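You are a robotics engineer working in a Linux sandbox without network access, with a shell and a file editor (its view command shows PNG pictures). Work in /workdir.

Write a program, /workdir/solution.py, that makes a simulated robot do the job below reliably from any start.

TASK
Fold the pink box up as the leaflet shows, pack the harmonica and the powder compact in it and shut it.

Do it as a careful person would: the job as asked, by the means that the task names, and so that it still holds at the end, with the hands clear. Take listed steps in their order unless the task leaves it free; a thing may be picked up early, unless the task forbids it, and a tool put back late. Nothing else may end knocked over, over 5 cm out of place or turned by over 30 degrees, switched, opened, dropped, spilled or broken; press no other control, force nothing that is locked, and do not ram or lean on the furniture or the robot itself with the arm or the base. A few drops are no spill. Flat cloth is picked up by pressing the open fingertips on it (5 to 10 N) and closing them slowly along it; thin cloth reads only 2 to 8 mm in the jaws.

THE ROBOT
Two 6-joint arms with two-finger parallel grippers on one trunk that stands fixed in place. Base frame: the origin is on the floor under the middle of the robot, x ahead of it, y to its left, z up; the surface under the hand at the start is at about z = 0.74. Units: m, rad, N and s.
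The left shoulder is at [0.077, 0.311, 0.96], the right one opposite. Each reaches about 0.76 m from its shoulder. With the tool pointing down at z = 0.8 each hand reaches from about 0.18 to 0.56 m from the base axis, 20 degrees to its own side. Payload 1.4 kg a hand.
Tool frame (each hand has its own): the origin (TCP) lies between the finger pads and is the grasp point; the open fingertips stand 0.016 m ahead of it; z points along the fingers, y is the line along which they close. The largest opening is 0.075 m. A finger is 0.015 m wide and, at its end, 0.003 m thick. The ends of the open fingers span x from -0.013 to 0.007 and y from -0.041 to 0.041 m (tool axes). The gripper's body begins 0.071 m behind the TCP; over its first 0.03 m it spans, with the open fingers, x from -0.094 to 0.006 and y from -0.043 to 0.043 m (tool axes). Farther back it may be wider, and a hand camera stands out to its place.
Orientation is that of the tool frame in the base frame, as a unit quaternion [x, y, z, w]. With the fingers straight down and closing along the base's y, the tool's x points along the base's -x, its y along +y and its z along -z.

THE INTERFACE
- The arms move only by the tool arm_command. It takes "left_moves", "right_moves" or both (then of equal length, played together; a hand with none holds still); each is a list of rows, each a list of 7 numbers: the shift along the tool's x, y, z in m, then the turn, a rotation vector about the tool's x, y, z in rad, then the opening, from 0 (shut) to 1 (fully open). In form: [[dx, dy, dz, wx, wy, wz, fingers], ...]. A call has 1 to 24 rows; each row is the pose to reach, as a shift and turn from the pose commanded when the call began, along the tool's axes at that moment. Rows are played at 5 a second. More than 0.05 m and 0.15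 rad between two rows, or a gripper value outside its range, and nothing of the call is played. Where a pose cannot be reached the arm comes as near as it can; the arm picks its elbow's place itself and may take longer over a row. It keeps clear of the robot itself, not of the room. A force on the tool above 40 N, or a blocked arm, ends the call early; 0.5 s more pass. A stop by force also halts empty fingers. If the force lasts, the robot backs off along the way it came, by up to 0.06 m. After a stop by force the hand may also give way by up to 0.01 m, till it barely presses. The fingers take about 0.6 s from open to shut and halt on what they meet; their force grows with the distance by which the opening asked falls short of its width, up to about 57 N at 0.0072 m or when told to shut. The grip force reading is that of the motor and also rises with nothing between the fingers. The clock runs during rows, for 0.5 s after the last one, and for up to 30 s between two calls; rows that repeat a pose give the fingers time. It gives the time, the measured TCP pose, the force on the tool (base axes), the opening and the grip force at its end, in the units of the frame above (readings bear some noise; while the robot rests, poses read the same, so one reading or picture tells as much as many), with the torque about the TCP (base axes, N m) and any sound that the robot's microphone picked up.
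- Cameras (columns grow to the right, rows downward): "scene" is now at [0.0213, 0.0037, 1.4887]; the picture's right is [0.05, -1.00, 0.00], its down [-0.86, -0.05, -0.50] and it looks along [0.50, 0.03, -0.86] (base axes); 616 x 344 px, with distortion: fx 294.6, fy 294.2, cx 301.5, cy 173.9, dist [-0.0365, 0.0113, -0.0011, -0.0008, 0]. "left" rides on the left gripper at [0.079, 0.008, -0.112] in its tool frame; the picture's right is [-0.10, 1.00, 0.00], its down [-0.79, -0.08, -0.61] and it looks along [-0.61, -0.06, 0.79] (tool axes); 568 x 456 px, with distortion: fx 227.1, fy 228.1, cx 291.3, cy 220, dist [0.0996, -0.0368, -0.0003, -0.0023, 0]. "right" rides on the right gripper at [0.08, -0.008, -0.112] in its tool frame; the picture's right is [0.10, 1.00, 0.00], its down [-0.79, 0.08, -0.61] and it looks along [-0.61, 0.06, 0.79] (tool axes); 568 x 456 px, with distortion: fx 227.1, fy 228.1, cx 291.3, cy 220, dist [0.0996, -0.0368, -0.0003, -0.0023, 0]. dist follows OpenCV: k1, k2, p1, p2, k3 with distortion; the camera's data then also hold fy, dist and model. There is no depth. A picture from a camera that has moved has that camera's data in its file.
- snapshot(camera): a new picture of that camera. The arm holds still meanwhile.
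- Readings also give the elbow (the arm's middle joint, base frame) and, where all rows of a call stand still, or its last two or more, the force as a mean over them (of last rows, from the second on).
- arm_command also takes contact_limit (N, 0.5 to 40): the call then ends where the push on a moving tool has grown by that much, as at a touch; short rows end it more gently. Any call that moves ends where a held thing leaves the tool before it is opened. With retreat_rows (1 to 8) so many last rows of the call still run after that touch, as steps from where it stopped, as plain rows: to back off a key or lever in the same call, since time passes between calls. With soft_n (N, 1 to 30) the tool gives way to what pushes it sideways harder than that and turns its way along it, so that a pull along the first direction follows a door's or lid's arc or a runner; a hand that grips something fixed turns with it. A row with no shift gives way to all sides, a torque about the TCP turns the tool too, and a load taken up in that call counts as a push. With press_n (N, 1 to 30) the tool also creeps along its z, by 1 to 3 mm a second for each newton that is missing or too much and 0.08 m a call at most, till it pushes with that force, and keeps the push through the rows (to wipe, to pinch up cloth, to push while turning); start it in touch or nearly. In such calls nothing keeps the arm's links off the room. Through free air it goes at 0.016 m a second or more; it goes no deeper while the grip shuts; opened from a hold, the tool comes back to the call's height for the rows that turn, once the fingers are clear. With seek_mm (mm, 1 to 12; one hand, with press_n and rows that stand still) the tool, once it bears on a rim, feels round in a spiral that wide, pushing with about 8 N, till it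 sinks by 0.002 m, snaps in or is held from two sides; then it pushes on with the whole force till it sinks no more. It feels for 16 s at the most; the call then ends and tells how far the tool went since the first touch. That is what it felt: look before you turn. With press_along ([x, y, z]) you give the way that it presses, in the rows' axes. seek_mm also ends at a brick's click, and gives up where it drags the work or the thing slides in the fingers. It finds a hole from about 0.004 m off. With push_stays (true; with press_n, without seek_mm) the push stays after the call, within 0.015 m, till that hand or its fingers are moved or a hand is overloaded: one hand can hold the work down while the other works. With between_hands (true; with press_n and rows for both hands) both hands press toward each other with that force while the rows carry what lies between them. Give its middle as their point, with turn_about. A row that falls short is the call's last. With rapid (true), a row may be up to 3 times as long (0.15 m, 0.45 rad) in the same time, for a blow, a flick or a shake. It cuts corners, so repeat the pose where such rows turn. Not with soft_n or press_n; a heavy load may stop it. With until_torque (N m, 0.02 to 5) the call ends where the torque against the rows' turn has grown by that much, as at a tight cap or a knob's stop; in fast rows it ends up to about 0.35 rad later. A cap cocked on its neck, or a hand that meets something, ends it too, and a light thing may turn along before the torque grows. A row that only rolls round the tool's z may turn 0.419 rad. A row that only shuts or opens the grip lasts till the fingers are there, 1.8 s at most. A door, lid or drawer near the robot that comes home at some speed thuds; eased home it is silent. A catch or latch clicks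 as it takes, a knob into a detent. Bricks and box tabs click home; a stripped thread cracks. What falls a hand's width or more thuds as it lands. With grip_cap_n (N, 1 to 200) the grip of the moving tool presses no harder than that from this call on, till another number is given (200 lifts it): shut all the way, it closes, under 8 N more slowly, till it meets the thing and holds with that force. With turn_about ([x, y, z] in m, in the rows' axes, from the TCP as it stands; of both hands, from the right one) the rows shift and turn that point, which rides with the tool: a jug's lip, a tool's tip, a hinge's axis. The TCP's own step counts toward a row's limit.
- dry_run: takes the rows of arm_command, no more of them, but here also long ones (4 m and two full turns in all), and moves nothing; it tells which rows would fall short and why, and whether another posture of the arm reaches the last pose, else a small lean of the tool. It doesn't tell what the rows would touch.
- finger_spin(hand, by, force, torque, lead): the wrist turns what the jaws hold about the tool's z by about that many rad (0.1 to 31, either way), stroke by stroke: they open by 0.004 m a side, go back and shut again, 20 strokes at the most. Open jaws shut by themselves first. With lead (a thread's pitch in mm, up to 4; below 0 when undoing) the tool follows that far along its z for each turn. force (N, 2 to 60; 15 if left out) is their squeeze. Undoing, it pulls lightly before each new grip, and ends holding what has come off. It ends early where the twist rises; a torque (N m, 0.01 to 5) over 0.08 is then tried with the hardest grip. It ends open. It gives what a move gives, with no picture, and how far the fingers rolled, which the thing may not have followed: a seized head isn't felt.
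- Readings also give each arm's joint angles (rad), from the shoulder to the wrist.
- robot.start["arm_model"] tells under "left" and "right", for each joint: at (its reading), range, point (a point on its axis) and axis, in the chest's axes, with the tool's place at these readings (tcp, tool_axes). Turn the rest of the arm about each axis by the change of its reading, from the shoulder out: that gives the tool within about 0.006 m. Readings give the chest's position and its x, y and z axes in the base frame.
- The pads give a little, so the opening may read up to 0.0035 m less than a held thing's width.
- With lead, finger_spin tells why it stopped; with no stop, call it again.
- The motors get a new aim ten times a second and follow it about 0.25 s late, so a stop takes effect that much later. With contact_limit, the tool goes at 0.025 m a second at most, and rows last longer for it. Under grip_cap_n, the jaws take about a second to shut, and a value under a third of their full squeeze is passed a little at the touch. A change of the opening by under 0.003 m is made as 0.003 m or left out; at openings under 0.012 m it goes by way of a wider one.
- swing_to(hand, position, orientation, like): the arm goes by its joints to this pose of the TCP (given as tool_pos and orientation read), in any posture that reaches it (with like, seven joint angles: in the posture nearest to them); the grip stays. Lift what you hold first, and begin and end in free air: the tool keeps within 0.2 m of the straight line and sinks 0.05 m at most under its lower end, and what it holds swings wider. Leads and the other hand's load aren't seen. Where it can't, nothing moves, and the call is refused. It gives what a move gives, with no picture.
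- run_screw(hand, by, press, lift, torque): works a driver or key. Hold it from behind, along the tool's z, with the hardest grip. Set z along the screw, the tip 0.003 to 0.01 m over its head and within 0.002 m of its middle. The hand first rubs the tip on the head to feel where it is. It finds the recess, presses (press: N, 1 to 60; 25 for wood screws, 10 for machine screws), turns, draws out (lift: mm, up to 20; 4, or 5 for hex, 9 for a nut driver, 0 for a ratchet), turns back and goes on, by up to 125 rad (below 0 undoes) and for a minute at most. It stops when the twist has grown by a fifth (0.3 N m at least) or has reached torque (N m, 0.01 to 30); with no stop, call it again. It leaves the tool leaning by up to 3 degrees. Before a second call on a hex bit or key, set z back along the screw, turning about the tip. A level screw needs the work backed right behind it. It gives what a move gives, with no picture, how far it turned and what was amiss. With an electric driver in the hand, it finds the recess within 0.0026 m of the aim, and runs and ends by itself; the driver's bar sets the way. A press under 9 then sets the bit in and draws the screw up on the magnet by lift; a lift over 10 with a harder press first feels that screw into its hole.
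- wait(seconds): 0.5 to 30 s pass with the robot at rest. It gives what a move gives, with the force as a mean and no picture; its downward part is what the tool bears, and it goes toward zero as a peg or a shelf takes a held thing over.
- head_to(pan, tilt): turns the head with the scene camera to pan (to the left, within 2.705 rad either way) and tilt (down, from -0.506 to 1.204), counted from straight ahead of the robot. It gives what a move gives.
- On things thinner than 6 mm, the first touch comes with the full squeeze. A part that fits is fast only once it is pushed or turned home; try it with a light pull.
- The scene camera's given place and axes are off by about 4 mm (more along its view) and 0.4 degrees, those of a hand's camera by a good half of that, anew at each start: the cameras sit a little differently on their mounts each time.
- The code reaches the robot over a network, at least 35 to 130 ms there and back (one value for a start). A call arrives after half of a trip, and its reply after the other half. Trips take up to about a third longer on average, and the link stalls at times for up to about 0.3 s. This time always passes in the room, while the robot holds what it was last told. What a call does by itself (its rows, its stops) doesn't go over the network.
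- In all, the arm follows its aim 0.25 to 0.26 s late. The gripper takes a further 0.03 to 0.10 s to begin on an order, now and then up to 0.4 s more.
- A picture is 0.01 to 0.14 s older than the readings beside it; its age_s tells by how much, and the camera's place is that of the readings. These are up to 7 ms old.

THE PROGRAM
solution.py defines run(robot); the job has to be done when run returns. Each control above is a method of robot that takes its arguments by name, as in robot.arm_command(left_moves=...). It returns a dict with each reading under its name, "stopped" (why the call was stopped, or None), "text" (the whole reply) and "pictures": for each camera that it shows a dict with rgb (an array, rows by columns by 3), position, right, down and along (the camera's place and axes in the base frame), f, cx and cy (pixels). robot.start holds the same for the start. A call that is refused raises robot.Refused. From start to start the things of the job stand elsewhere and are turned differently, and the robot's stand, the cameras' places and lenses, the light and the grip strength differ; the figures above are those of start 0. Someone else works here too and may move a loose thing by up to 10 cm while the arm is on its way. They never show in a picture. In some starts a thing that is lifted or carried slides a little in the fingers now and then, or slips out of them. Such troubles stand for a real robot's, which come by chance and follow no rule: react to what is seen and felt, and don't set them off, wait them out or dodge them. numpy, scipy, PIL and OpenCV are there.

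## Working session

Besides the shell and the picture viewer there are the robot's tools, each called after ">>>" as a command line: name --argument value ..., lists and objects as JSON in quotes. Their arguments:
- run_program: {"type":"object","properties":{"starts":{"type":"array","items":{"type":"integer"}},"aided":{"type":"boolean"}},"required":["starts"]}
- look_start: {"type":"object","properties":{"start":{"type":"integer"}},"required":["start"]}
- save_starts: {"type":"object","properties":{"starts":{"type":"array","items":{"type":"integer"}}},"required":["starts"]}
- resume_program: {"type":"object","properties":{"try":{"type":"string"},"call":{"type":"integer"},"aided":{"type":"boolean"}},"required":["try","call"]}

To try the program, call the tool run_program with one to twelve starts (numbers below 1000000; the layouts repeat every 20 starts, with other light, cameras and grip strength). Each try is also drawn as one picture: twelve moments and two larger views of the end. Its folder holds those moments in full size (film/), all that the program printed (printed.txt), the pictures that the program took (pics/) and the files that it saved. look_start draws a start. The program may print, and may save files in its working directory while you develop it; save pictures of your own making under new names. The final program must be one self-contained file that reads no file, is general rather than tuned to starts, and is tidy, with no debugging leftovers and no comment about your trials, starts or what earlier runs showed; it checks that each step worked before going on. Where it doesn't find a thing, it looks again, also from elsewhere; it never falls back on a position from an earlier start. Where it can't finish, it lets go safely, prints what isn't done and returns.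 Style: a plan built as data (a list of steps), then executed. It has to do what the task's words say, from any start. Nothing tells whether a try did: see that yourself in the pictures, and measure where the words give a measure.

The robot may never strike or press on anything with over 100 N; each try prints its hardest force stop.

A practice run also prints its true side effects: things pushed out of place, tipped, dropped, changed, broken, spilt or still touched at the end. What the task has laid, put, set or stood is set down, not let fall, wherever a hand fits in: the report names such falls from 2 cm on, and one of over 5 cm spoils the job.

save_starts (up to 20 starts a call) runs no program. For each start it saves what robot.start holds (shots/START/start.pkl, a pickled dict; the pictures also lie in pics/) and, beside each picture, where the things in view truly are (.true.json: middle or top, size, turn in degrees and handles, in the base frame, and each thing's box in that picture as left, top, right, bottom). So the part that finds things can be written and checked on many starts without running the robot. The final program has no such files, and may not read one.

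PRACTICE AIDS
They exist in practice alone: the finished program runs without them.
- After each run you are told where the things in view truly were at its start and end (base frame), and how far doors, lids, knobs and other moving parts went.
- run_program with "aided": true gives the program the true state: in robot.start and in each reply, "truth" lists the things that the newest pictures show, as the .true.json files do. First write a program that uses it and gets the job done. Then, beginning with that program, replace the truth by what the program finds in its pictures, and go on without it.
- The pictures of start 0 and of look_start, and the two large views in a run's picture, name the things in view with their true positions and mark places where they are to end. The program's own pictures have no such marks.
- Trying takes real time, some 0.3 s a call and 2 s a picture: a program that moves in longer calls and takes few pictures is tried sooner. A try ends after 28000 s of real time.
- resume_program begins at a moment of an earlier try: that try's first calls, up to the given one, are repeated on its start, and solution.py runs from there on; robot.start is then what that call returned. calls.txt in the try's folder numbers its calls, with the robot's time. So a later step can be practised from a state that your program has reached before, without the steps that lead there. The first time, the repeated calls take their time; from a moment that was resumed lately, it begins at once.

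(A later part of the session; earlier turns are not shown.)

```bash
cd /workdir; cat src/i_lid.py src/j_things.py src/k_plan.py
```

```text
# ---------------------------------------------------------------- the lid

def front_grip(gap=0.0, press=0.0):
    """Astride the double front wall; the push bears on the floor of the box."""
    return Pose((30, -33, 28), frame(-UP, V), gap, (0, 40, TIP), -press * UP)


def hold_front(job, hand):
    """Pinches the double front wall and presses the box onto the table."""
    around = front_grip(gap=50)
    job.hands.travel(hand, around.shifted(120 * UP))
    job.hands.move(hand, around.shifted(60 * UP))
    job.check(hand)
    job.hands.move(hand, around, mm=14)
    job.hands.move(hand, front_grip(), rest=2)
    if not 6 < job.hands.gap(hand) < 13:
        raise Trouble("the jaws missed the front wall")
    if not is_at(job, job.work_place, 12):
        slide_held(job, hand)
    job.hands.move(hand, job.hands.pose(hand, front_grip().point, job.hands.goal[hand]).but(push=-18 * UP))


def slide_held(job, hand):
    """Slides the box to its work place by the wall that a hand holds."""
    grip = job.hands.pose(hand, front_grip().point).but(gap=0)
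    job.hands.move(hand, grip, carried(grip, *way_to(job, job.work_place)), mm=10, degrees=2.5, rest=1)
    job.belief.reset(PART["box"], job.work_place, (0.01, 0.01, 0.08))
    if not job.look("scene", 16):
        raise Trouble("the box did not follow the hand")


def raise_lid(job, hand):
    """Lifts the back wall and the lid by a wing, which turns between the lightly shut jaws."""
    def grip(back, gap=0.0, lift=0.0):
        angles = {**job.belief.angles(), "back": back, "lid": 0.03 * back, "wing-": 97}
        slant = np.radians(0.95 * back)
        pose = on_panel(angles, "wing-", (-115, 205), (np.cos(slant), -np.sin(slant)), 1, gap)
        return pose.but(push=lift * leaning(-V, 165 - back))

    job.hands.travel(hand, grip(0, 40).shifted(80 * UP))
    job.hands.move(hand, grip(0, 40).shifted(35 * UP))
    job.check(hand)
    job.hands.move(hand, grip(0, 40), mm=14)
    job.hands.move(hand, grip(0), rest=4, grip_cap_n=16)
    job.hands.move(hand, *[grip(back, 0, 2.5) for back in range(0, 65, 16)], mm=14, rest=1)
    held = job.hands.gap(hand) > 0.8
    job.hands.move(hand, grip(50, 0, 1), grip(32), mm=14)
    job.hands.move(hand, grip(32, 30), back_off(grip(32, 30), 70), mm=14, grip_cap_n=200)
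    if not held:
        raise Trouble("the wing slipped from the jaws")
    job.expect("back", 24, 6)
    job.hands.park(hand)
    job.check("scene")


def on_lid(back, lid, lean, ahead=0.0, down=0.0):
    """The shut fingertips on the lid's outer face, pushing toward the front and down."""
    R, t = panel_poses({**dict.fromkeys(CREASES, 0), "back": back, "lid": lid})["lid"]
    return Pose(R @ (15, 246, -1.5) + t, frame(leaning(-V, lean), V), 0, push=-ahead * V - down * UP)


def tip_lid(job, hand):
    """Pushes the back wall upright and the lid over, till the wings are about to go in."""
    def at_edge(back, lean, clear=0.0):
        R, t = panel_poses({**dict.fromkeys(CREASES, 0), "back": back})["lid"]
        return Pose(R @ (15, 282 + clear, 0) + t, frame(leaning(-V, lean), V), 0, (0, -10, TIP - 22))

    back = job.angle("back")
    job.hands.travel(hand, at_edge(back, 22, 35).shifted(80 * UP))
    job.hands.move(hand, at_edge(back, 22, 0).shifted(35 * V), at_edge(back, 30), mm=14)
    job.hands.move(hand, at_edge(back + 12, 38), at_edge(45, 48), mm=14)
    job.hands.move(hand, on_lid(60, 3, 55, 0.8, -0.5), on_lid(75, 4, 55, 1.2, -0.3), on_lid(90, 9, 55, 1.6, 0),
                   on_lid(90, 20, 52, 1.8, 0.3), on_lid(90, 28, 50, 1.6, 0.5), mm=14, rest=1)


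def brace(lean, gap, height, ahead=1.3):
    """The outer fingertip against the front wall, the inner one clear of it."""
    return Pose((30, -78, height), frame(leaning(V, lean), V), gap, (0, -gap / 2, TIP), ahead * V)


def shut_lid(job, hand):
    """Lowers the lid while the other hand braces the box and tucks the flap in, and presses it home."""
    hands, helper, braced = job.hands, OTHER[hand], brace(55, 27, 47)
    hands.move(helper, brace(0, 10, 28).but(gap=0))
    hands.move(helper, brace(0, 10, 28), brace(0, 22, 34), brace(10, 27, 45), braced, mm=6, degrees=5)
    halfway = on_lid(90, 50, 48, 1.6, 2)
    hands.move(hand, on_lid(90, 37, 50, 2.1, 1.6), halfway, mm=6, rest=1)
    sag = hands.pose(hand).at - halfway.at
    slid = (hands.pose(helper, braced.point).at - braced.at) * V

    def lowered(lid, lean, ahead, down):
        pose = on_lid(90, lid, lean, ahead, down)
        return pose.but(at=pose.at + slid - sag * UP)

    tuck = Pose(slid + (25, -55, 90), braced.axes, 0, push=1.5 * V)
    hands.move(hand, lowered(56, 47, 1.2, 2.2), mm=6)
    hands.move(helper, back_off(braced, 44), tuck.shifted(-50 * V), mm=10)
    hands.move(hand, lowered(64, 46, 1.1, 2.4), mm=6, rest=1)
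    hands.move(helper, tuck, mm=5, rest=1)
    hands.move(hand, lowered(69, 45, 1.3, 2.7), mm=5)
    hands.move(helper, tuck.but(at=tuck.at - (0, 3, 14)), mm=5)
    hands.move(hand, lowered(76, 44, 1.5, 3), mm=5, rest=1)
    hands.move(helper, tuck.shifted((0, -55, 0)))
    hands.move(hand, lowered(88, 40, 1.5, 4), mm=5, rest=1)
    hands.move(hand, on_lid(90, 90, 40, 2, 12), rest=2)
    hands.move(hand, on_lid(90, 90, 40), on_lid(90, 90, 40).shifted(60 * UP), mm=8)
    hands.park(helper)
    hands.park(hand)
    job.hold = None
    for name, angle, sigma in (("back", 88, 2), ("lid", 88, 8), ("flap", 88, 1)):
        job.expect(name, angle, sigma)
    job.belief.loosen(PART["box"], (0.008, 0.015, 0.05))
    job.check("scene")


# ---------------------------------------------------------------- the things to pack

FINE_CELL = 0.0015


def harmonica_regions(along, across):
    return (along < 43) & (across < 10), (along < 68) & (across < 32) & ((along > 50) | (across > 15))


def compact_regions(along, across):
    radius = np.hypot(along, across)
    return (radius > 16) & (radius < 24), (radius > 29) & (radius < 46)


def mean_over(image, region):
    """The mean of an image over a region, for each place of the region within it."""
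    return cv2.matchTemplate(image, (region / region.sum()).astype(np.float32), cv2.TM_CCORR)


@dataclass(frozen=True)
class Thing:
    """A thing to pack: its size (mm), how it looks, the hand that takes it and its berth in the box.

    `mark` maps its top's colour in a view; `regions` gives where that colour is and the ground around it."""
    name: str
    length: float
    width: float
    height: float
    mark: object
    regions: object
    hand: str
    berth: tuple
    berth_axes: np.ndarray

    @property
    def round(self):
        return self.length == self.width

    def seek(self, view, camera, centre, half, floor=0.0):
        """Its (x, y, yaw) within a rectangle, or None; camera is the true place of the view's camera."""
        points = level_grid(centre, np.add(half, 0.072), FINE_CELL, (floor + self.height) / 1000)
        marks = view.from_above(self.mark(view), camera, points)
        ground = view.from_above(abs(view.card_or_wood), camera, points) * (1 - marks)
        x, y = np.mgrid[-47:48, -47:48] * FINE_CELL * 1000

        def match(yaw):
            along, across = np.cos(yaw) * x + np.sin(yaw) * y, np.cos(yaw) * y - np.sin(yaw) * x
            top, around = self.regions(abs(along), abs(across))
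            free = np.minimum(mean_over(ground, around & (across > 0)), mean_over(ground, around & (across < 0)))
            scores = gaussian_filter(mean_over(marks, top) * free, 1.0)
            i, j = np.unravel_index(scores.argmax(), scores.shape)
            return scores[i, j], *points[i + 47, j + 47, :2], yaw

        best = match(0.0)
        for turns in () if self.round else (np.arange(0.15, np.pi, 0.15), np.arange(-0.12, 0.13, 0.03)):
            best = max(best, *map(match, best[3] + turns))
        return np.array(best[1:]) if best[0] > 0.55 else None


HARMONICA = Thing("harmonica", 102, 27, 19, View.steel, harmonica_regions, "left", (0, 29), frame(leaning(U, 11), V))
COMPACT = Thing("powder compact", 56, 56, 17, View.enamel, compact_regions, "right", (0, -25), frame(leaning(V, 9), -U))
THINGS = (HARMONICA, COMPACT)
# How high over the ground the fingertips hold a thing (mm), and how hard (N).
GRIP_HEIGHT, GRIP_FORCE = 4.5, 24


def locate(job, thing):
    for view in head_views(job):
        place = thing.seek(view, job.viewpoint(), (0.45, 0.03), (0.27, 0.44))
        if place is not None:
            return place
    raise Trouble(f"the {thing.name} is not to be seen")


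def grasp(job, thing, place, spare=0.0):
    """The jaws about a thing at (x, y, yaw), so many mm wider than it, leant as far as the arm's reach asks."""
    point = np.r_[place[:2], TABLE]
    out = (point - job.belief.arms[thing.hand].points[0]) * (1, 1, 0)
    left = np.cross(UP, unit(out))
    jaws = left if thing.round else turn(UP, place[2])[:, 1]
    axes = frame(leaning(out, max(215 * (np.linalg.norm(out) - 0.46), 0)), jaws * np.sign(jaws @ left))
    gap = min(thing.width + spare, WIDE)
    return job.on_table(point + (GRIP_HEIGHT + gap / 2 * abs(axes[2, 1])) / 1000 * UP, axes, gap=gap, point=(-2, 0, TIP))


def check_held(job, thing):
    if not thing.width - 7 < job.hands.gap(thing.hand) < thing.width + 7:
        raise Trouble(f"the {thing.name} is not in the jaws")


def take(job, thing, height):
    """Looks at a thing from close by, till it is right under the hand, grips it and lifts it so high."""
    hands, hand, place = job.hands, thing.hand, locate(job, thing)
    hands.travel(hand, grasp(job, thing, place, 50).shifted(120 * UP))
    for _ in range(4):
        hands.travel(hand, grasp(job, thing, place, 50).shifted(65 * UP))
        before, place = place, thing.seek(job.snap(hand), job.viewpoint(), place[:2], (0.11, 0.11))
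        if place is None:
            raise Trouble(f"the {thing.name} is not where it was")
        if np.linalg.norm(place[:2] - before[:2]) < 0.02:
            break
    around, grip = grasp(job, thing, place, 32), grasp(job, thing, place).but(gap=0)
    hands.move(hand, around.shifted(24 * UP), mm=14)
    hands.learn_trim(hand)
    hands.move(hand, around, mm=6)
    hands.move(hand, grip.but(gap=thing.width + 4), grip, rest=3, grip_cap_n=GRIP_FORCE)
    check_held(job, thing)
    hands.move(hand, grip.shifted(height * UP), mm=14)
    check_held(job, thing)


def set_down(job, thing, pose):
    """Lowers a held thing till it lies, lets go of it and takes the hand up."""
    hands, hand, pose = job.hands, thing.hand, pose.but(gap=0)
    hands.move(hand, pose.shifted(16 * UP), mm=14)
    hands.learn_trim(hand)
    check_held(job, thing)
    hands.move(hand, pose.but(push=-1.5 * UP), mm=4, rest=1)
    free = pose.but(gap=thing.width + 14)
    hands.move(hand, free.but(gap=thing.width), free, rest=2, grip_cap_n=200)
    hands.move(hand, free.shifted(30 * UP), free.shifted(95 * UP), mm=14)


def is_packed(job, thing):
    """Whether the head sees a thing on the box's floor, out of the way of the wings and the flap."""
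    B, centre = job.belief.box()
    for view in head_views(job):
        place = thing.seek(view, job.viewpoint(), centre[:2], (0.07, 0.07), CARD)
        if place is not None:
            half = (thing.length - thing.width) / 2 * B.T @ turn(UP, place[2])[:, 0]
            extent = abs(B.T @ (np.r_[place[:2], TABLE] - centre) * 1000 - 2 * V) + abs(half) + thing.width / 2
            return extent[0] < 70 and extent[1] < 62
    return False


def pack(job, thing):
    berth = Pose((*thing.berth, CARD + GRIP_HEIGHT), thing.berth_axes, 0, (-2, 0, TIP))
    take(job, thing, 92)
    job.hands.travel(thing.hand, berth.shifted(88 * UP))
    check_held(job, thing)
    job.check(thing.hand)
    set_down(job, thing, berth)
    job.hands.park(thing.hand)
    job.check("scene")
    if not is_packed(job, thing):
        raise Trouble(f"the {thing.name} does not lie in the box")


# ---------------------------------------------------------------- room to work

def map_cells(points):
    """Column and row, in the map of the table, of points in the base frame."""
    return ((points[..., :2] - MAP_POINTS[0, 0, :2]) / MAP_CELL)[..., ::-1]


def clearance(taken):
    """The distance in mm from each cell of a map to the nearest taken one."""
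    return cv2.distanceTransform((taken == 0).astype(np.uint8), cv2.DIST_L2, 5) * MAP_CELL * 1000


def clutter_map(job):
    """The cells in which the last picture shows something else than table or card."""
    view = job.sight[1]
    other = view.from_above(view.card_or_wood == 0, job.viewpoint()) > 0.5
    return cv2.morphologyEx(other.astype(np.uint8), cv2.MORPH_OPEN, np.ones((4, 4)))


def middle_of_table(job):
    """The y halfway between whatever stands to the left and to the right of the box."""
    x, y = MAP_POINTS[:, 0, 0], MAP_POINTS[0, :, 1]
    blocked = median_filter(clutter_map(job)[(x > 0.48) & (x < 0.62)].mean(0), 25) > 0.55
    centre = job.belief.mean[1]
    return (y[blocked & (y > centre)].min(initial=0.5) + y[blocked & (y < centre)].max(initial=-0.5)) / 2


def swept_map(job, goal):
    """The cells that the box covers at a goal, and those that it crosses on its way there."""
    start, covers = job.belief.mean[PART["box"]], []
    for share in np.linspace(0, 1, 9):
        x, y, yaw = start + share * np.r_[goal[:2] - start[:2], way_to(job, goal)[1]]
        covers.append(np.zeros(MAP_POINTS.shape[:2], np.uint8))
        for name, (R, t) in panel_poses(job.belief.angles()).items():
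            corners = (np.pad(PANELS[name][3][0], ((0, 0), (0, 1))) @ R.T + t) @ turn(UP, yaw).T / 1000 + (x, y, 0)
            cv2.fillConvexPoly(covers[-1], np.round(map_cells(corners)).astype(np.int32), 1)
    return covers[-1] | (np.max(covers, 0) & (clearance(covers[0]) > 6))


def free_spot(job, thing, place):
    """Where to put a thing that is in the way of the box's next move; None if it may stay."""
    def room(distances, spots):
        half = (thing.length - thing.width) / 2000 * np.stack([np.cos(spots[:, 2]), np.sin(spots[:, 2])], 1)
        return np.min([map_coordinates(distances, map_cells(spots[:, :2] + k * half).T[::-1], order=1)
                       for k in (-1, 0, 1)], 0) - thing.width / 2

    from_box = clearance(swept_map(job, job.work_place))
    if room(from_box, place[None])[0] > 18:
        return None
    clutter = clutter_map(job) & (np.linalg.norm(MAP_POINTS[..., :2] - place[:2], axis=2) > thing.length / 2000 + 0.02)
    spots = np.array([(*point[:2], yaw) for point in level_grid(place[:2], (0.16, 0.16), 0.008).reshape(-1, 3)
                      for yaw in np.radians([0, 45, 90, 135])])
    reach = np.linalg.norm(spots[:, :2] - job.belief.arms[thing.hand].points[0][:2], axis=1)
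    lack = np.maximum(28 - room(from_box, spots), 0) + 0.6 * np.maximum(45 - room(clearance(clutter), spots), 0)
    cost = lack + 400 * np.maximum(reach - 0.55, 0) + 50 * np.linalg.norm(spots[:, :2] - place[:2], axis=1)
    return spots[np.argmin(cost + 1000 * (spots[:, 0] < 0.45))]


def make_room(job, place, drift):
    """Chooses the box's next work place and sets aside what is in its way.

    The place is (x, y, yaw in degrees), and drifts so much for each m that the table's middle lies to the left."""
    next(head_views(job))
    job.work_place = (place + np.clip(middle_of_table(job), -0.07, 0.14) * np.array(drift)) * (1, 1, np.pi / 180)
    for thing in THINGS:
        for _ in range(3):
            place = locate(job, thing)
            spot = free_spot(job, thing, place)
            if spot is None:
                break
            take(job, thing, 16)
            set_down(job, thing, grasp(job, thing, spot))


# ---------------------------------------------------------------- the plan

@dataclass(frozen=True, eq=False)
class Step:
    """A function with its arguments, and the step by which the other hand holds the box meanwhile."""
    goal: str
    work: object
    arguments: tuple = ()
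    hold: object = None


PIN_INNER = Step("pin the inner wall", pin, ("right", ON_INNER_WALL))
PIN_FRONT = Step("pin the front wall", pin, ("right", ON_FRONT_WALL))
PIN_LID = Step("pin the lid", pin, ("left", ON_LID))
HOLD_SIDE = Step("hold the far side", hold_side, ("left",))
HOLD_FRONT = Step("hold the front wall", hold_front, ("right",))

PLAN = [
    Step("find the box", find_box),
    Step("calibrate the left arm", calibrate, ("left",)),
    Step("calibrate the right arm", calibrate, ("right",)),
    Step("make room for the blank", make_room, ((0.370, 0.002, 23), (0, 0.5, -100))),
    Step("slide the blank into reach", drag),
    Step("fold the near side up", fold_lying, ("left", Crease("side-", 40, U), PRESS_SIDE), PIN_INNER),
    Step("fold the far side up", fold_lying, ("left", Crease("side+", 45, U), PRESS_SIDE), PIN_INNER),
    Step("lift the inner wall's edge", lift_edge, ("right", Crease("inner", -20, V))),
    Step("fold the far front ear in", fold_ear, ("right", "front ear+", 1, -0.25), PIN_LID),
    Step("fold the near front ear in", fold_ear, ("right", "front ear-", 1, -0.2), PIN_LID),
    Step("fold the near back ear in", flatten_ear, ("left", "back ear-"), PIN_FRONT),
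    Step("fold the far back ear in", flatten_ear, ("left", "back ear+"), PIN_FRONT),
    Step("fold the front wall up", raise_front, ("right",), HOLD_SIDE),
    Step("roll the inner wall in", roll_in, ("right",), HOLD_SIDE),
    Step("press the tabs home", seat_tabs, ("right",)),
    Step("make room for the lid", make_room, ((0.372, -0.09, -5), (0, 0.77, 0))),
    Step("fold the near wing", fold_lying, ("left", Crease("wing-", 226, U), PRESS_WING), HOLD_FRONT),
    Step("fold the far wing", fold_lying, ("left", Crease("wing+", 226, U), PRESS_WING), HOLD_FRONT),
    Step("fold the flap", fold_lying, ("left", Crease("flap", -40, V), PRESS_FLAP), HOLD_FRONT),
    Step("raise the back wall and the lid", raise_lid, ("left",), HOLD_FRONT),
    Step("pack the harmonica", pack, (HARMONICA,)),
    Step("pack the powder compact", pack, (COMPACT,)),
    Step("tip the lid over", tip_lid, ("left",), HOLD_FRONT),
    Step("shut the lid", shut_lid, ("left",), HOLD_FRONT),
]
ATTEMPTS = 3


def free_hands(job):
    """Takes both hands off the box, the working one first."""
    holder = job.hold.arguments[0] if job.hold else "left"
    job.hold = None
    for hand in (OTHER[holder], holder):
        let_go(job, hand)


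def carry_out(job, step):
    """Takes the hold that a step asks for, unless the other hand has it already, and does the step."""
    if step.hold is not job.hold or step.hold is None:
        free_hands(job)
        if step.hold:
            step.hold.work(job, *step.hold.arguments)
            job.hold = step.hold
    step.work(job, *step.arguments)


def take_stock(job):
    """After trouble: frees the hands, finds the box anew and brings a blank that has strayed back to its place."""
    free_hands(job)
    find_box(job)
    if job.work_place is not None and job.angle("front") < 45 and not is_at(job, job.work_place, 25, 0.12):
        drag(job)


def achieve(job, step):
    for attempt in range(ATTEMPTS):
        try:
            if attempt:
                take_stock(job)
            carry_out(job, step)
            return True
        except (Trouble, job.robot.Refused) as trouble:
            print(f"Trouble while trying to {step.goal}: {trouble}")
    return False


def withdraw(job):
    for _ in range(ATTEMPTS):
        try:
            return free_hands(job)
        except (Trouble, job.robot.Refused) as trouble:
            print(f"Trouble while letting go: {trouble}")


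def run(robot):
    job, steps = Job(robot), list(PLAN)
    while steps and achieve(job, steps[0]):
        steps.pop(0)
    withdraw(job)
    print("Not done: " + "; ".join(step.goal for step in steps) if steps else "The box is folded, packed and shut.")
```

```bash
cd /workdir; cat dev/wrap.py dev/feas.py dev/mock.py dev/clear.py dev/col.py dev/mk.sh dev/lg.sh dev/show.py dev/ed.py dev/redo.py
```

```text
# ================================================================ DEV WRAPPER
import pickle, glob, time, traceback
exec(open('/workdir/dev/col.py').read().replace('K.fk(q)','K(q)'))
np.set_printoptions(precision=1, suppress=True, linewidth=200, legacy='1.25')
MOCK=globals().get('MOCK',False)
TRUE={'side+':'right side','side-':'left side','front ear+':'right front ear','front ear-':'left front ear','back ear+':'right back ear','back ear-':'left back ear','front':'front wall','rim':'wall top','inner':'inner wall','back':'back wall','lid':'lid','flap':'lid flap','wing+':'right lid wing','wing-':'left lid wing'}
BRIEF={n:n.replace('front ear','fe').replace('back ear','be').replace('side','s').replace('wing','w') for n in TRUE}
LOG=open('log.txt','w',buffering=1) if not MOCK else None
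def log(*a):
    if LOG: LOG.write(' '.join(map(str,a))+'\n')
class Spy:
    def __init__(s,robot,n=0): s.robot=robot; s.start=robot.start; s.Refused=robot.Refused; s.n=n; s.truth=robot.start.get('truth',[]); s.log=[]
    def __getattr__(s,name):
        def f(**k):
            o=getattr(s.robot,name)(**k); s.n+=1
            if name=='snapshot': s.truth=o.get('truth',[])
            for l in o.get('text','').split('\n'):
                if any(w in l for w in ('sound','heard','out of reach','meet','click','thud')): log(f'  #{s.n} !',l[:150])
            if o.get('stopped'): log(f'  #{s.n} STOP',o['stopped'][:150])
            s.last=o; return o
        return f
def true_state(truth):
    a={}; box=None
    for t in truth:
        if t['name']=='pink box': box=t
        for n,tn in TRUE.items():
            if t['name']=='pink box '+tn: a[n]=t['now']
    return box,a
def tell(job,tag='',est=True):
    box,a=true_state(job.robot.truth); b=job.belief; e=b.angles(); s=f'#{job.robot.n} {tag}'
    if box: s+=f" box({box['centre'][0]*1000:.0f},{box['centre'][1]*1000:.0f},{box['yaw']:.0f}"+(f",tilt{box['tilt']}" if box['tilt'] else '')+')'
    if box and est: s+=' err'+str((b.mean[:3]-[*box['centre'][:2],np.radians(box['yaw'])])*[1000,1000,57.3])
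    if not box and est: s+=' bel'+str(b.mean[:3]*[1000,1000,57.3])+''.join(f' {BRIEF[n]}={e[n]:.0f}' for n in e if abs(e[n]-job.__dict__.setdefault('tolde',{}).get(n,0))>2); job.tolde=e
    old=job.__dict__.setdefault('told',{})
    for n in a:
        if abs(a[n]-old.get(n,0))>1.5 or est and abs(a[n]-e[n])>4: s+=f' {BRIEF[n]}={a[n]:.0f}'+(f'/{e[n]:.0f}' if est else ''); old[n]=a[n]
    for t in job.robot.truth:
        if t['name'] in('harmonica','powder compact'):
            c=np.array(t['centre'])*1000
            if np.linalg.norm(c-old.get(t['name'],0))>2: s+=f" {t['name'][:4]}{np.round(c)}y{t['yaw']:.0f}"+(f"t{t['tilt']}" if t.get('tilt') else ''); old[t['name']]=c
    log(s)
def peek(job,tag='',cam='scene'):
    if not MOCK: job.robot.snapshot(camera=cam); tell(job,tag,False)
def where(job,h,tag='',point=(0,0,16)):
    H=job.hands; p=H.pose(h,point); g=H.pose(h,point,H.goal[h])
    if not MOCK: log(f'#{job.robot.n} {tag} {h[0]} at',np.round(p.at).astype(int),'off',np.round(p.at-g.at).astype(int),'F',np.round(job.belief.box()[0].T@H.reading[h+'_force']).astype(int),f"gap {H.gap(h):.1f} g{H.reading[h+'_grip_force']:.0f}")
_see=Belief.see; _fit=View.fit
def fit(self,*a):
    global QUALITY; r=_fit(self,*a); QUALITY=(len(r[2]),r[3]); return r
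View.fit=fit
def see(self,camera,view,q,widest):
    prior=(self.mean.copy(),self.cov.copy()); ag=_see(self,camera,view,q,widest)
    JOB.robot.log.append(dict(n=JOB.robot.n,camera=camera,q=q,prior=prior,mean=self.mean.copy(),agree=ag,widest=widest,pic={k:v for k,v in JOB.robot.last['pictures'][camera].items() if k!='rgb'},truth=JOB.robot.truth))
    tell(JOB,f'{camera[0]}{QUALITY}'+('' if ag else ' REJECTED'))
    return ag
Belief.see=see
def logged(owner,name,fmt=lambda r:r):
    f=getattr(owner,name) if owner else globals()[name]
    def g(*a,**k): r=f(*a,**k); log('   ',name,fmt(r)); return r
    setattr(owner,name,g) if owner else globals().__setitem__(name,g)
_mm=lambda r:None if r is None else r*(1000,1000,57.3)
logged(Thing,'seek',_mm); logged(None,'free_spot',_mm); logged(None,'middle_of_table',lambda r:round(r*1000)); logged(Belief,'evidence',lambda r:round(float(r),2))
def hand_points(g):
    P=[(x,s*(g/2+t),z) for s in(-1,1) for z in(8,0,-15,-30,-42) for x in(6,np.interp(-z,[-16,15,30,42],[-6,-35,-55,-94])) for t in(0,3+(16-z)*.364*(x>0))]
    return np.array(P+[(x,y,z) for x in(6,-94) for y in(-43,43) for z in(-55,-100)]+[(x,y,z) for x in(62,100) for y in(-21,21) for z in(-100,-130)],float)
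WORST={}; WHY={}; OFFSET=np.zeros(3)
CLUTTER=np.array([[458,676,335,625,78],[458,676,-555,-265,52],[500,640,-520,-300,80],[220,450,407,600,44],[300,370,480,540,60],[220,436,-550,-320,32],[270,400,-490,-385,60],[700,800,90,410,300],[700,800,-370,-20,300]])
def gap_clutter(b,P):
    C=(np.vstack([b[0],P])-(0,0,TABLE))*1000-OFFSET; r=np.r_[b[1]*1000,np.zeros(len(P))]
    d=np.maximum(CLUTTER[:,None,[0,2,4]]*(1,1,-9)-C,C-CLUTTER[:,None,[1,3,4]])
    D=np.linalg.norm(np.maximum(d,0),axis=2)+np.minimum(d.max(2),0)-r; k,i=np.unravel_index(D.argmin(),D.shape); global CULPRIT; CULPRIT=(k,i-len(b[1]),np.round(C[i]+OFFSET)); return D.min()
def check(H,hand,path):
    def bl(h,q,g): return balls(lambda q:H.arms[h].pose(q,H.belief.flaw(h))[::-1],q,g/75)
    o=bl(OTHER[hand],H.goal[OTHER[hand]],H.opening[OTHER[hand]])
    for q,load,g in path:
        b=bl(hand,q,g); lead=load/STIFFNESS; lead=lead*.1/max(.1,np.linalg.norm(H.arms[hand].pose(q+lead)[1]-H.arms[hand].pose(q)[1])); bc=bl(hand,q+lead,g); R,p=H.arms[hand].pose(q,H.belief.flaw(hand)); arm=H.arms[hand]; c=q+load/STIFFNESS
        for k,v in(('clutter',gap_clutter(b,p+hand_points(g)@R.T/1000)),('arms',min(gap_arms(b,o),gap_arms(bc,o))*1000),('stand',min(gap_stand(b),gap_stand(bc))*1000),('table',min((hand_points(g)@R.T)[:,2].min()+(p[2]-TABLE)*1000+8,(b[0][-7:,2]-b[1][-7:]-TABLE).min()*1000)),('limit',min((c-arm.low).min(),(arm.high-c).min())*573)):
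            if v<WORST.get(k,999)-.5: P=H.pose(hand,q=q); WHY[k]=f"{hand[0]} at{np.round(P.at)} z{np.round(P.axes[:,2]*100)} g{g:.0f} "+(f"box{CULPRIT[0]} {hand_points(g)[CULPRIT[1]] if CULPRIT[1]>=0 else CULPRIT[1]} {CULPRIT[2]}" if k=='clutter' else f'{gap_stand(b)*1000:.0f}' if k=='stand' else '')
            WORST[k]=min(WORST.get(k,999),round(v))
if MOCK:
    _play=Hands.play
    def play(self,hand,path,**k): check(self,hand,path); return _play(self,hand,path,**k)
    Hands.play=play
    _solve=Hands.solve
    def solve(self,hand,pose,seed=None):
        r=_solve(self,hand,pose,seed); k='miss' if pose.at[2]<95 else 'high'; WORST[k]=min(WORST.get(k,999),-round(r[2])); return r
    Hands.solve=solve
    Hands.gap=lambda s,h:s.reading[h+"_finger_gap"]*1000+9
    Job.snap=lambda s,c:setattr(s,'sight',(c,None,None)); Job.viewpoint=lambda s:None
    Belief.see=lambda *a:True; Belief.see_fingertips=lambda *a:None; Belief.evidence=lambda *a:1.0
    check_held=lambda *a:None; is_packed=lambda *a:True; print=lambda *a:None
    PLACES={}
    def seek(s,*a): return PLACES[s.name]
    Thing.seek=seek
    def make_room(job,place,drift): job.work_place=(place+(0.038+OFFSET[1]/1000)*np.array(drift))*(1,1,np.pi/180)
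    Hands.clicks=property(lambda s:2,lambda s,v:None)
    def search(self,view): t=true_state(JOB.robot.truth)[0]; self.mean[:3]=[*t['centre'][:2],np.radians(t['yaw'])]; return True
    Belief.search_box=search
def save_state(job,i):
    H=job.hands
    pickle.dump(dict(i=i,start=job.first,mean=job.belief.mean,cov=job.belief.cov,H={k:getattr(H,k) for k in('aim','goal','load','way','trim','opening','reading','clicks')},hold=next((k for k,v in globals().items() if v is job.hold and v is not None),None),
        job={k:v for k,v in job.__dict__.items() if k not in('robot','belief','hands','sight','first','hold')}),open(f'state_{job.robot.n}.pkl','wb'))
PEEK=(); STEP=0; LAST=99
def dev_run(robot,resume=None,first=None):
    global JOB,STEP
    spy=Spy(robot); i0=0
    if resume:
        S=pickle.load(open(glob.glob(f'/workdir/runs/{resume[0]}*/state_{resume[1]}.pkl')[0],'rb')); spy.start=S['start']; spy.n=resume[1]; i0=S['i'] if first is None else first
    JOB=job=Job(spy); job.first=spy.start
    if resume:
        job.belief.mean,job.belief.cov=S['mean'],S['cov']; job.hands.__dict__.update(S['H']); job.__dict__.update(S['job']); job.hold=globals()[S['hold']] if S.get('hold') else None
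    try:
        for STEP in range(i0,min(len(PLAN),LAST+1)):
            log(f'== {STEP} {PLAN[STEP].goal} @{spy.n} t={job.hands.reading["clock"]}'); save_state(job,STEP)
            if not achieve(job,PLAN[STEP]): print('GAVE UP',STEP); break
        else: log(f'== end @{spy.n} t={job.hands.reading["clock"]}'); save_state(job,STEP+1); print('reached the end',spy.n)
        withdraw(job); peek(job,'final')
    except Exception as e: print('CRASH in',STEP,traceback.format_exc()[-700:])
    pickle.dump(spy.log,open('looks.pkl','wb'))
if not MOCK:
    import builtins,sys
    def print(*a): log('PRINT',*a); builtins.print(f'#{JOB.robot.n}',*a)
    _move=Hands.move
    def move(self,hand,*poses,**k):
        f=sys._getframe(1); name=f.f_code.co_name
        for part in [[p] for p in poses] if name in SPLIT else [poses]:
            try: _move(self,hand,*part,**k)
            finally: where(JOB,hand,f'{name}:{f.f_lineno-f.f_code.co_firstlineno}',part[-1].point)
            if name in SPLIT or STEP in PEEK and part[-1].at[2]<150 and name not in('let_go','touch_down'): peek(JOB,'   ',hand if name in HANDCAM else 'scene')
    Hands.move=move
SPLIT=HANDCAM=()
"""python3 dev/feas.py x,y,yaw ... [steps=a:b] [v] : runs PLAN of solution.py kinematically at these box poses"""
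import sys,types,os,itertools; sys.path.insert(0,'/workdir/dev')
from mock import *
os.makedirs('/tmp/mock',exist_ok=True); os.chdir('/tmp/mock')
M=types.ModuleType('sol'); sys.modules['sol']=M; G=M.__dict__; G['MOCK']=True
exec(compile(open('/workdir/solution.py').read().replace('miss > 15','False'),'/workdir/solution.py','exec'),G)
VERB='v' in sys.argv; LIM={'high':-12,'miss':-2,'table':4,'limit':-10,'arms':14,'stand':-1,'clutter':20}
_s=G['Hands'].solve; BAD=[]
def solve(self,h,pose,seed=None):
    r=_s(self,h,pose,seed)
    if r[2]>3: BAD.append((round(r[2]),h[0],np.round(pose.at),np.round(pose.axes[:,2],2).tolist(),np.round(r[0],2).tolist()))
    return r
G['Hands'].solve=solve
def go(n,steps=range(3,24),pose=None,angles={}):
    M=Mock(n,G); job=G['JOB']=G['Job'](G['Spy'](M)); G['OFFSET'][:2]=OFF[n]; T={t['name']:t for t in M.start['truth']}
    for k in('harmonica','powder compact'): G['PLACES'][k]=np.r_[T[k]['centre'][:2],np.radians(T[k]['yaw'])]
    G['make_room'](job,*G['PLAN'][3 if steps[0]<16 else 15].arguments)
    t=T['pink box']; job.belief.mean[:3]=job.work_place if steps[0]>4 else [*t['centre'][:2],np.radians(t['yaw'])]
    if pose: job.belief.mean[:3]=job.work_place=np.array([pose[0]/1000,pose[1]/1000,np.radians(pose[2])])
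    for k,a in angles.items(): job.belief.mean[G['FOLD'][k]]=a
    for h in('left','right'): job.hands.park(h)
    out=[]
    for i in steps:
        step=G['PLAN'][i]; G['WORST'].clear(); BAD.clear()
        try: G['carry_out'](job,G['replace'](step,work=G['make_room']) if step.work.__name__=='make_room' else step)
        except G['Trouble'] as e: G['WORST']['T'+str(e)[:20]]=-99
        bad={k:v for k,v in G['WORST'].items() if v<LIM.get(k,0)}; out.append((i,bad))
        for k in bad if VERB else (): print('    ',i,k,bad[k],G['WHY'].get(k,''))
        if VERB and BAD: print('    ',i,len(BAD),*max(BAD,key=lambda b:b[0]))
    return out
OFF=[(50,0),(0,-50),(-50,50),(0,-100),(0,50),(-50,50),(-50,-50),(0,100),(0,0),(-50,0),(0,0),(0,-50),(0,-50),(0,-50),(0,0),(-50,-50),(0,100),(-50,-50),(-50,0),(50,0)]
def show(pose,out): print(pose,' | '.join(f"{w} "+','.join(f'{k[0]}{v}' for k,v in b.items()) for w,b in out if b))
import sys,pickle,json,numpy as np,os
from scipy.spatial.transform import Rotation as Rot
sys.path.insert(0,'/workdir/dev')
class Refused(Exception): pass
class Mock:
    Refused=Refused
    def __init__(s,n,G):
        s.G=G; s.start=pickle.load(open(f'/workdir/shots/{n}/start.pkl','rb'))
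        s.start['truth']=json.load(open(f'/workdir/shots/{n}/pics/000_scene.true.json'))['things']
        s.o={k:v for k,v in s.start.items() if k not in('pictures','arm_model')}; s.o['stopped']=None; s.o['text']=''; s.n=0; s.rows=0
    def arm_command(s,left_moves=None,right_moves=None,**k):
        s.n+=1; H=s.G['JOB'].hands
        for h,m in(('left',left_moves),('right',right_moves)):
            if not m: continue
            s.rows+=len(m); assert len(m)<=24; a=np.zeros(7); a[[0,1,3,4,5,6]]=H.goal[h]; s.o[h+'_joint angles']=list(a); s.o[h+'_finger_gap']=H.opening[h]/1000; s.o[h+"_grip_force"]=10
        return dict(s.o)
    def wait(s,seconds): s.n+=1; return dict(s.o)
    def head_to(s,pan,tilt): s.n+=1; return dict(s.o)
    def snapshot(s,camera): s.n+=1; return dict(pictures={camera:None},truth=s.start['truth'],text='',stopped=None)
if __name__=='__main__':
    os.makedirs('/tmp/mock',exist_ok=True); os.chdir('/tmp/mock'); import types; M=types.ModuleType('sol'); sys.modules['sol']=M; G=M.__dict__; G['MOCK']=True; exec(compile(open('/workdir/solution.py').read(),'/workdir/solution.py','exec'),G)
    for n in sys.argv[1:]: r=Mock(int(n),G); G['run'](r); print('start',n,'calls',r.n,'rows',r.rows)
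"""hand-vs-card clearance; exec after the src code"""
def hand_cloud(g):
    P=[]
    for z in list(np.arange(16,-42,-4.))+[-42,-50]:
        xe=np.interp(-z,[-16,15,30,42],[-6,-35,-55,-94])
        for f in np.linspace(0,1,max(3,int((6-xe)/8))):
            t=3+(16-max(z,-42))*.364*(1-f*.85)
            P+=[(6+(xe-6)*f,s*(g/2+tt),z) for s in(-1,1) for tt in(0,t)]
    P+=[(x,y,z) for x in np.linspace(-94,6,11) for y in np.linspace(-43,43,9) for z in(-55,-71,-85,-100) if z==-55 or x in(-94,6) or abs(y)==43]
    P+=[(x,y,z) for x in np.linspace(62,100,5) for y in np.linspace(-21,21,5) for z in(-100,-115,-130)]+[(x,0,-110) for x in range(10,62,8)]
    P+=[(-44+29*np.cos(a),29*np.sin(a),z) for a in np.arange(0,6.2,.5) for z in range(-110,-200,-15)]
    return np.array(P,float)
def cloud(pose): return (hand_cloud(pose.gap)-pose.point)@pose.axes.T+pose.at
def card_gaps(P,angles):
    out={}
    for n,(R,t) in panel_poses({**dict.fromkeys(CREASES,0),**angles}).items():
        Q=(P-t)@R; best=1e9
        for piece in PANELS[n][3]:
            C=np.array(piece,float); E=np.roll(C,-1,0)-C; d=Q[:,None,:2]-C; s=np.clip((d*E).sum(2)/(E*E).sum(1),0,1)
            dist=np.linalg.norm(d-s[...,None]*E,axis=2).min(1); cr=E[:,0]*d[...,1]-E[:,1]*d[...,0]
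            dist[(cr>=0).all(1)|(cr<=0).all(1)]=0; dw=abs(Q[:,2]-1.5)-1.5
            best=min(best,np.where(dist>0,np.hypot(dist,np.maximum(dw,0)),dw).min())
        out[n]=best
    return out
def near(pose,angles,within=12): return {k:round(v) for k,v in {**card_gaps(cloud(pose),angles),'table':cloud(pose)[:,2].min()}.items() if v<within}
TRAY={'side+':88,'side-':88,'front ear+':90,'front ear-':90,'back ear+':90,'back ear-':90}
SPH=np.array([[0, 0, -36, 7, -102, 20], [0, 0, -40, 0, -145, 28], [0, 0, -83, 30, -83, 12], [0, 0, -76, -24, -79, 16], [0, 0, -16, 40, -77, 5], [0, 0, -8, -28, -81, 15], [0, 1, -7, 0, 17, 8], [0, 1, 3, 3, -7, 6], [0, 1, 2, 16, -51, 9], [0, 1, -48, 21, -33, 1], [0, 1, -90, 21, -51, 2], [0, 0, 86, -1, -122, 12], [1, 0, -47, 2, -172, 29], [2, 0, -115, -3, -163, 32], [2, 0, -114, -2, -192, 28], [3, 0, -42, -1, -234, 48], [3, 0, -37, -1, -290, 37], [3, 0, -35, 7, -357, 33], [3, 0, -8, -22, -437, 35]],float)
def balls(K,q,g):
    q=np.array(q,float); F=[]
    for j,val in ((None,0),(5,0),(4,np.pi/2),(3,0)):
        if j is not None: q[j]=val
        F.append(K.fk(q))
    C=[];r=[]
    for f,fi,x,y,z,rr in SPH:
        for sg in ((1,-1) if fi else (1,)):
            p,R=F[int(f)]; C.append(p+R@np.array([x,sg*(y+fi*37.5*g),z])/1000); r.append(rr/1000)
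    return np.array(C),np.array(r)
def gap_arms(a,b): return (np.linalg.norm(a[0][:,None]-b[0][None],axis=2)-a[1][:,None]-b[1][None]).min()
def gap_stand(a):
    C,r=a; dx=C[:,0]-0.163; dz=np.maximum(C[:,2]-0.863,0.70-C[:,2])
    return (np.hypot(np.maximum(dx,0),np.maximum(dz,0))+np.minimum(np.maximum(dx,dz),0)-r).min()
#!/bin/bash
cd /workdir; cat src/*.py dev/wrap.py "$@" > solution.py
#!/bin/bash
# lg.sh RUN [from-regex [to-regex]]
r=$(ls -d /workdir/runs/${1#-}* | tail -1)
grep -v "touch_down\|let_go\|#[0-9]*     box([-0-9,]*)$" $r/log.txt | cut -c1-170 | sed -n "/${2:-.}/,/${3:-NEVER}/p"
"""show.py RUN call[:crop] ... (call numbers of snapshots); RUN:call picks from another run"""
import sys,glob,os
from PIL import Image
def pics(r):
    run=sorted(glob.glob('/workdir/runs/'+(r if r!='-' else '')+'*'))[-1]
    calls=[int(l.split()[0]) for l in open(run+'/calls.txt') if 'snapshot' in l]
    fs=[f for f in sorted(glob.glob(run+'/pics/*.png'),key=lambda f:int(os.path.basename(f).split('_')[0])) if int(os.path.basename(f).split('_')[0])>0]
    return dict(zip(calls[::-1],fs[::-1]))
if __name__=='__main__':
  if len(sys.argv)<3: print([f'{k}{os.path.basename(f).split("_")[1][0]}' for k,f in sorted(pics(sys.argv[1]).items())]); sys.exit()
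  ims=[]
  for a in sys.argv[2:]:
    r,a=a.split('/') if '/' in a else (sys.argv[1],a)
    a,*crop=a.split(':'); f=pics(r)[int(a)]
    im=Image.open(f).convert('RGB')
    if crop: im=im.crop(tuple(map(int,crop[0].split(','))))
    elif 'scene' in f: im=im.crop((170,70,430,265))
    else: im=im.crop((40,0,528,366))
    ims.append(im.resize((480,int(480*im.height/im.width)),Image.LANCZOS))
  n=len(ims); c=min(n,3) if n!=4 else 2; h=max(i.height for i in ims)
  W=Image.new('RGB',(480*c,h*((n+c-1)//c)))
  for i,im in enumerate(ims): W.paste(im,(480*(i%c),h*(i//c)))
  W.save('/workdir/v/a.png')
import os; os.chdir('/workdir')
def sub(p,old,new,n=1):
    s=open(p).read(); assert old in s,(p,old[:60]); open(p,'w').write(s.replace(old,new) if n==0 else s.replace(old,new,n))
def between(p,a,b,new):
    s=open(p).read(); i=s.index(a); j=s.index(b,i) if b else len(s); open(p,'w').write(s[:i]+new+s[j:])
"""offline replay of looks: from redo import *; for L in looks(run): ..."""
import sys,glob,pickle,types,os; sys.path.insert(0,'/workdir/dev')
from PIL import Image
import show as SHOW
M=types.ModuleType('sol'); sys.modules['sol']=M; G=M.__dict__
exec(''.join(open(f).read() for f in sorted(glob.glob('/workdir/src/*.py'))),G); globals().update({k:v for k,v in G.items() if k[0]!='_'})
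np.set_printoptions(precision=1,suppress=True,linewidth=200,legacy='1.25')
TRUE={'side+':'right side','side-':'left side','front ear+':'right front ear','front ear-':'left front ear','back ear+':'right back ear','back ear-':'left back ear','front':'front wall','rim':'wall top','inner':'inner wall','back':'back wall','lid':'lid','flap':'lid flap','wing+':'right lid wing','wing-':'left lid wing'}
def true_state(truth):
    a={}; box=None
    for t in truth:
        if t['name']=='pink box': box=t
        for n,tn in TRUE.items():
            if t['name']=='pink box '+tn: a[n]=t['now']
    return box,a
def looks(run):
    d=sorted(glob.glob(f'/workdir/runs/{run}*'))[-1]; P=SHOW.pics(run); start=pickle.load(open(sorted(glob.glob(d+'/state_*.pkl'))[0],'rb'))['start']
    out={}
    for L in pickle.load(open(d+'/looks.pkl','rb')):
        L['file']=P[L['n']]; L['start']=start; out[L['n']]=L
    return out
def setup(L):
    b=Belief(L['start']); b.mean,b.cov=L['prior'][0].copy(),L['prior'][1].copy()
    return b,View({**L['pic'],'rgb':np.array(Image.open(L['file']).convert('RGB'))})
def overlay(b,view,L,out):
    im=np.clip(view.rgb,0,255).astype(np.uint8).copy(); poses,angles=b.model(L['camera'],view,L['q'])(b.mean)
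    cover=view.draw_box(poses,angles)[0]; im=cv2.resize(im,None,fx=2,fy=2); e=cv2.Canny(cv2.resize((cover*255).astype(np.uint8),None,fx=2,fy=2),80,160)>0; im[e]=(0,255,255)
    for p in view.match_edges(poses,angles,3)[1]: cv2.circle(im,tuple(np.round(p*2+.5).astype(int)),2,(0,0,255),-1)
    Image.fromarray(im).save(out)
```

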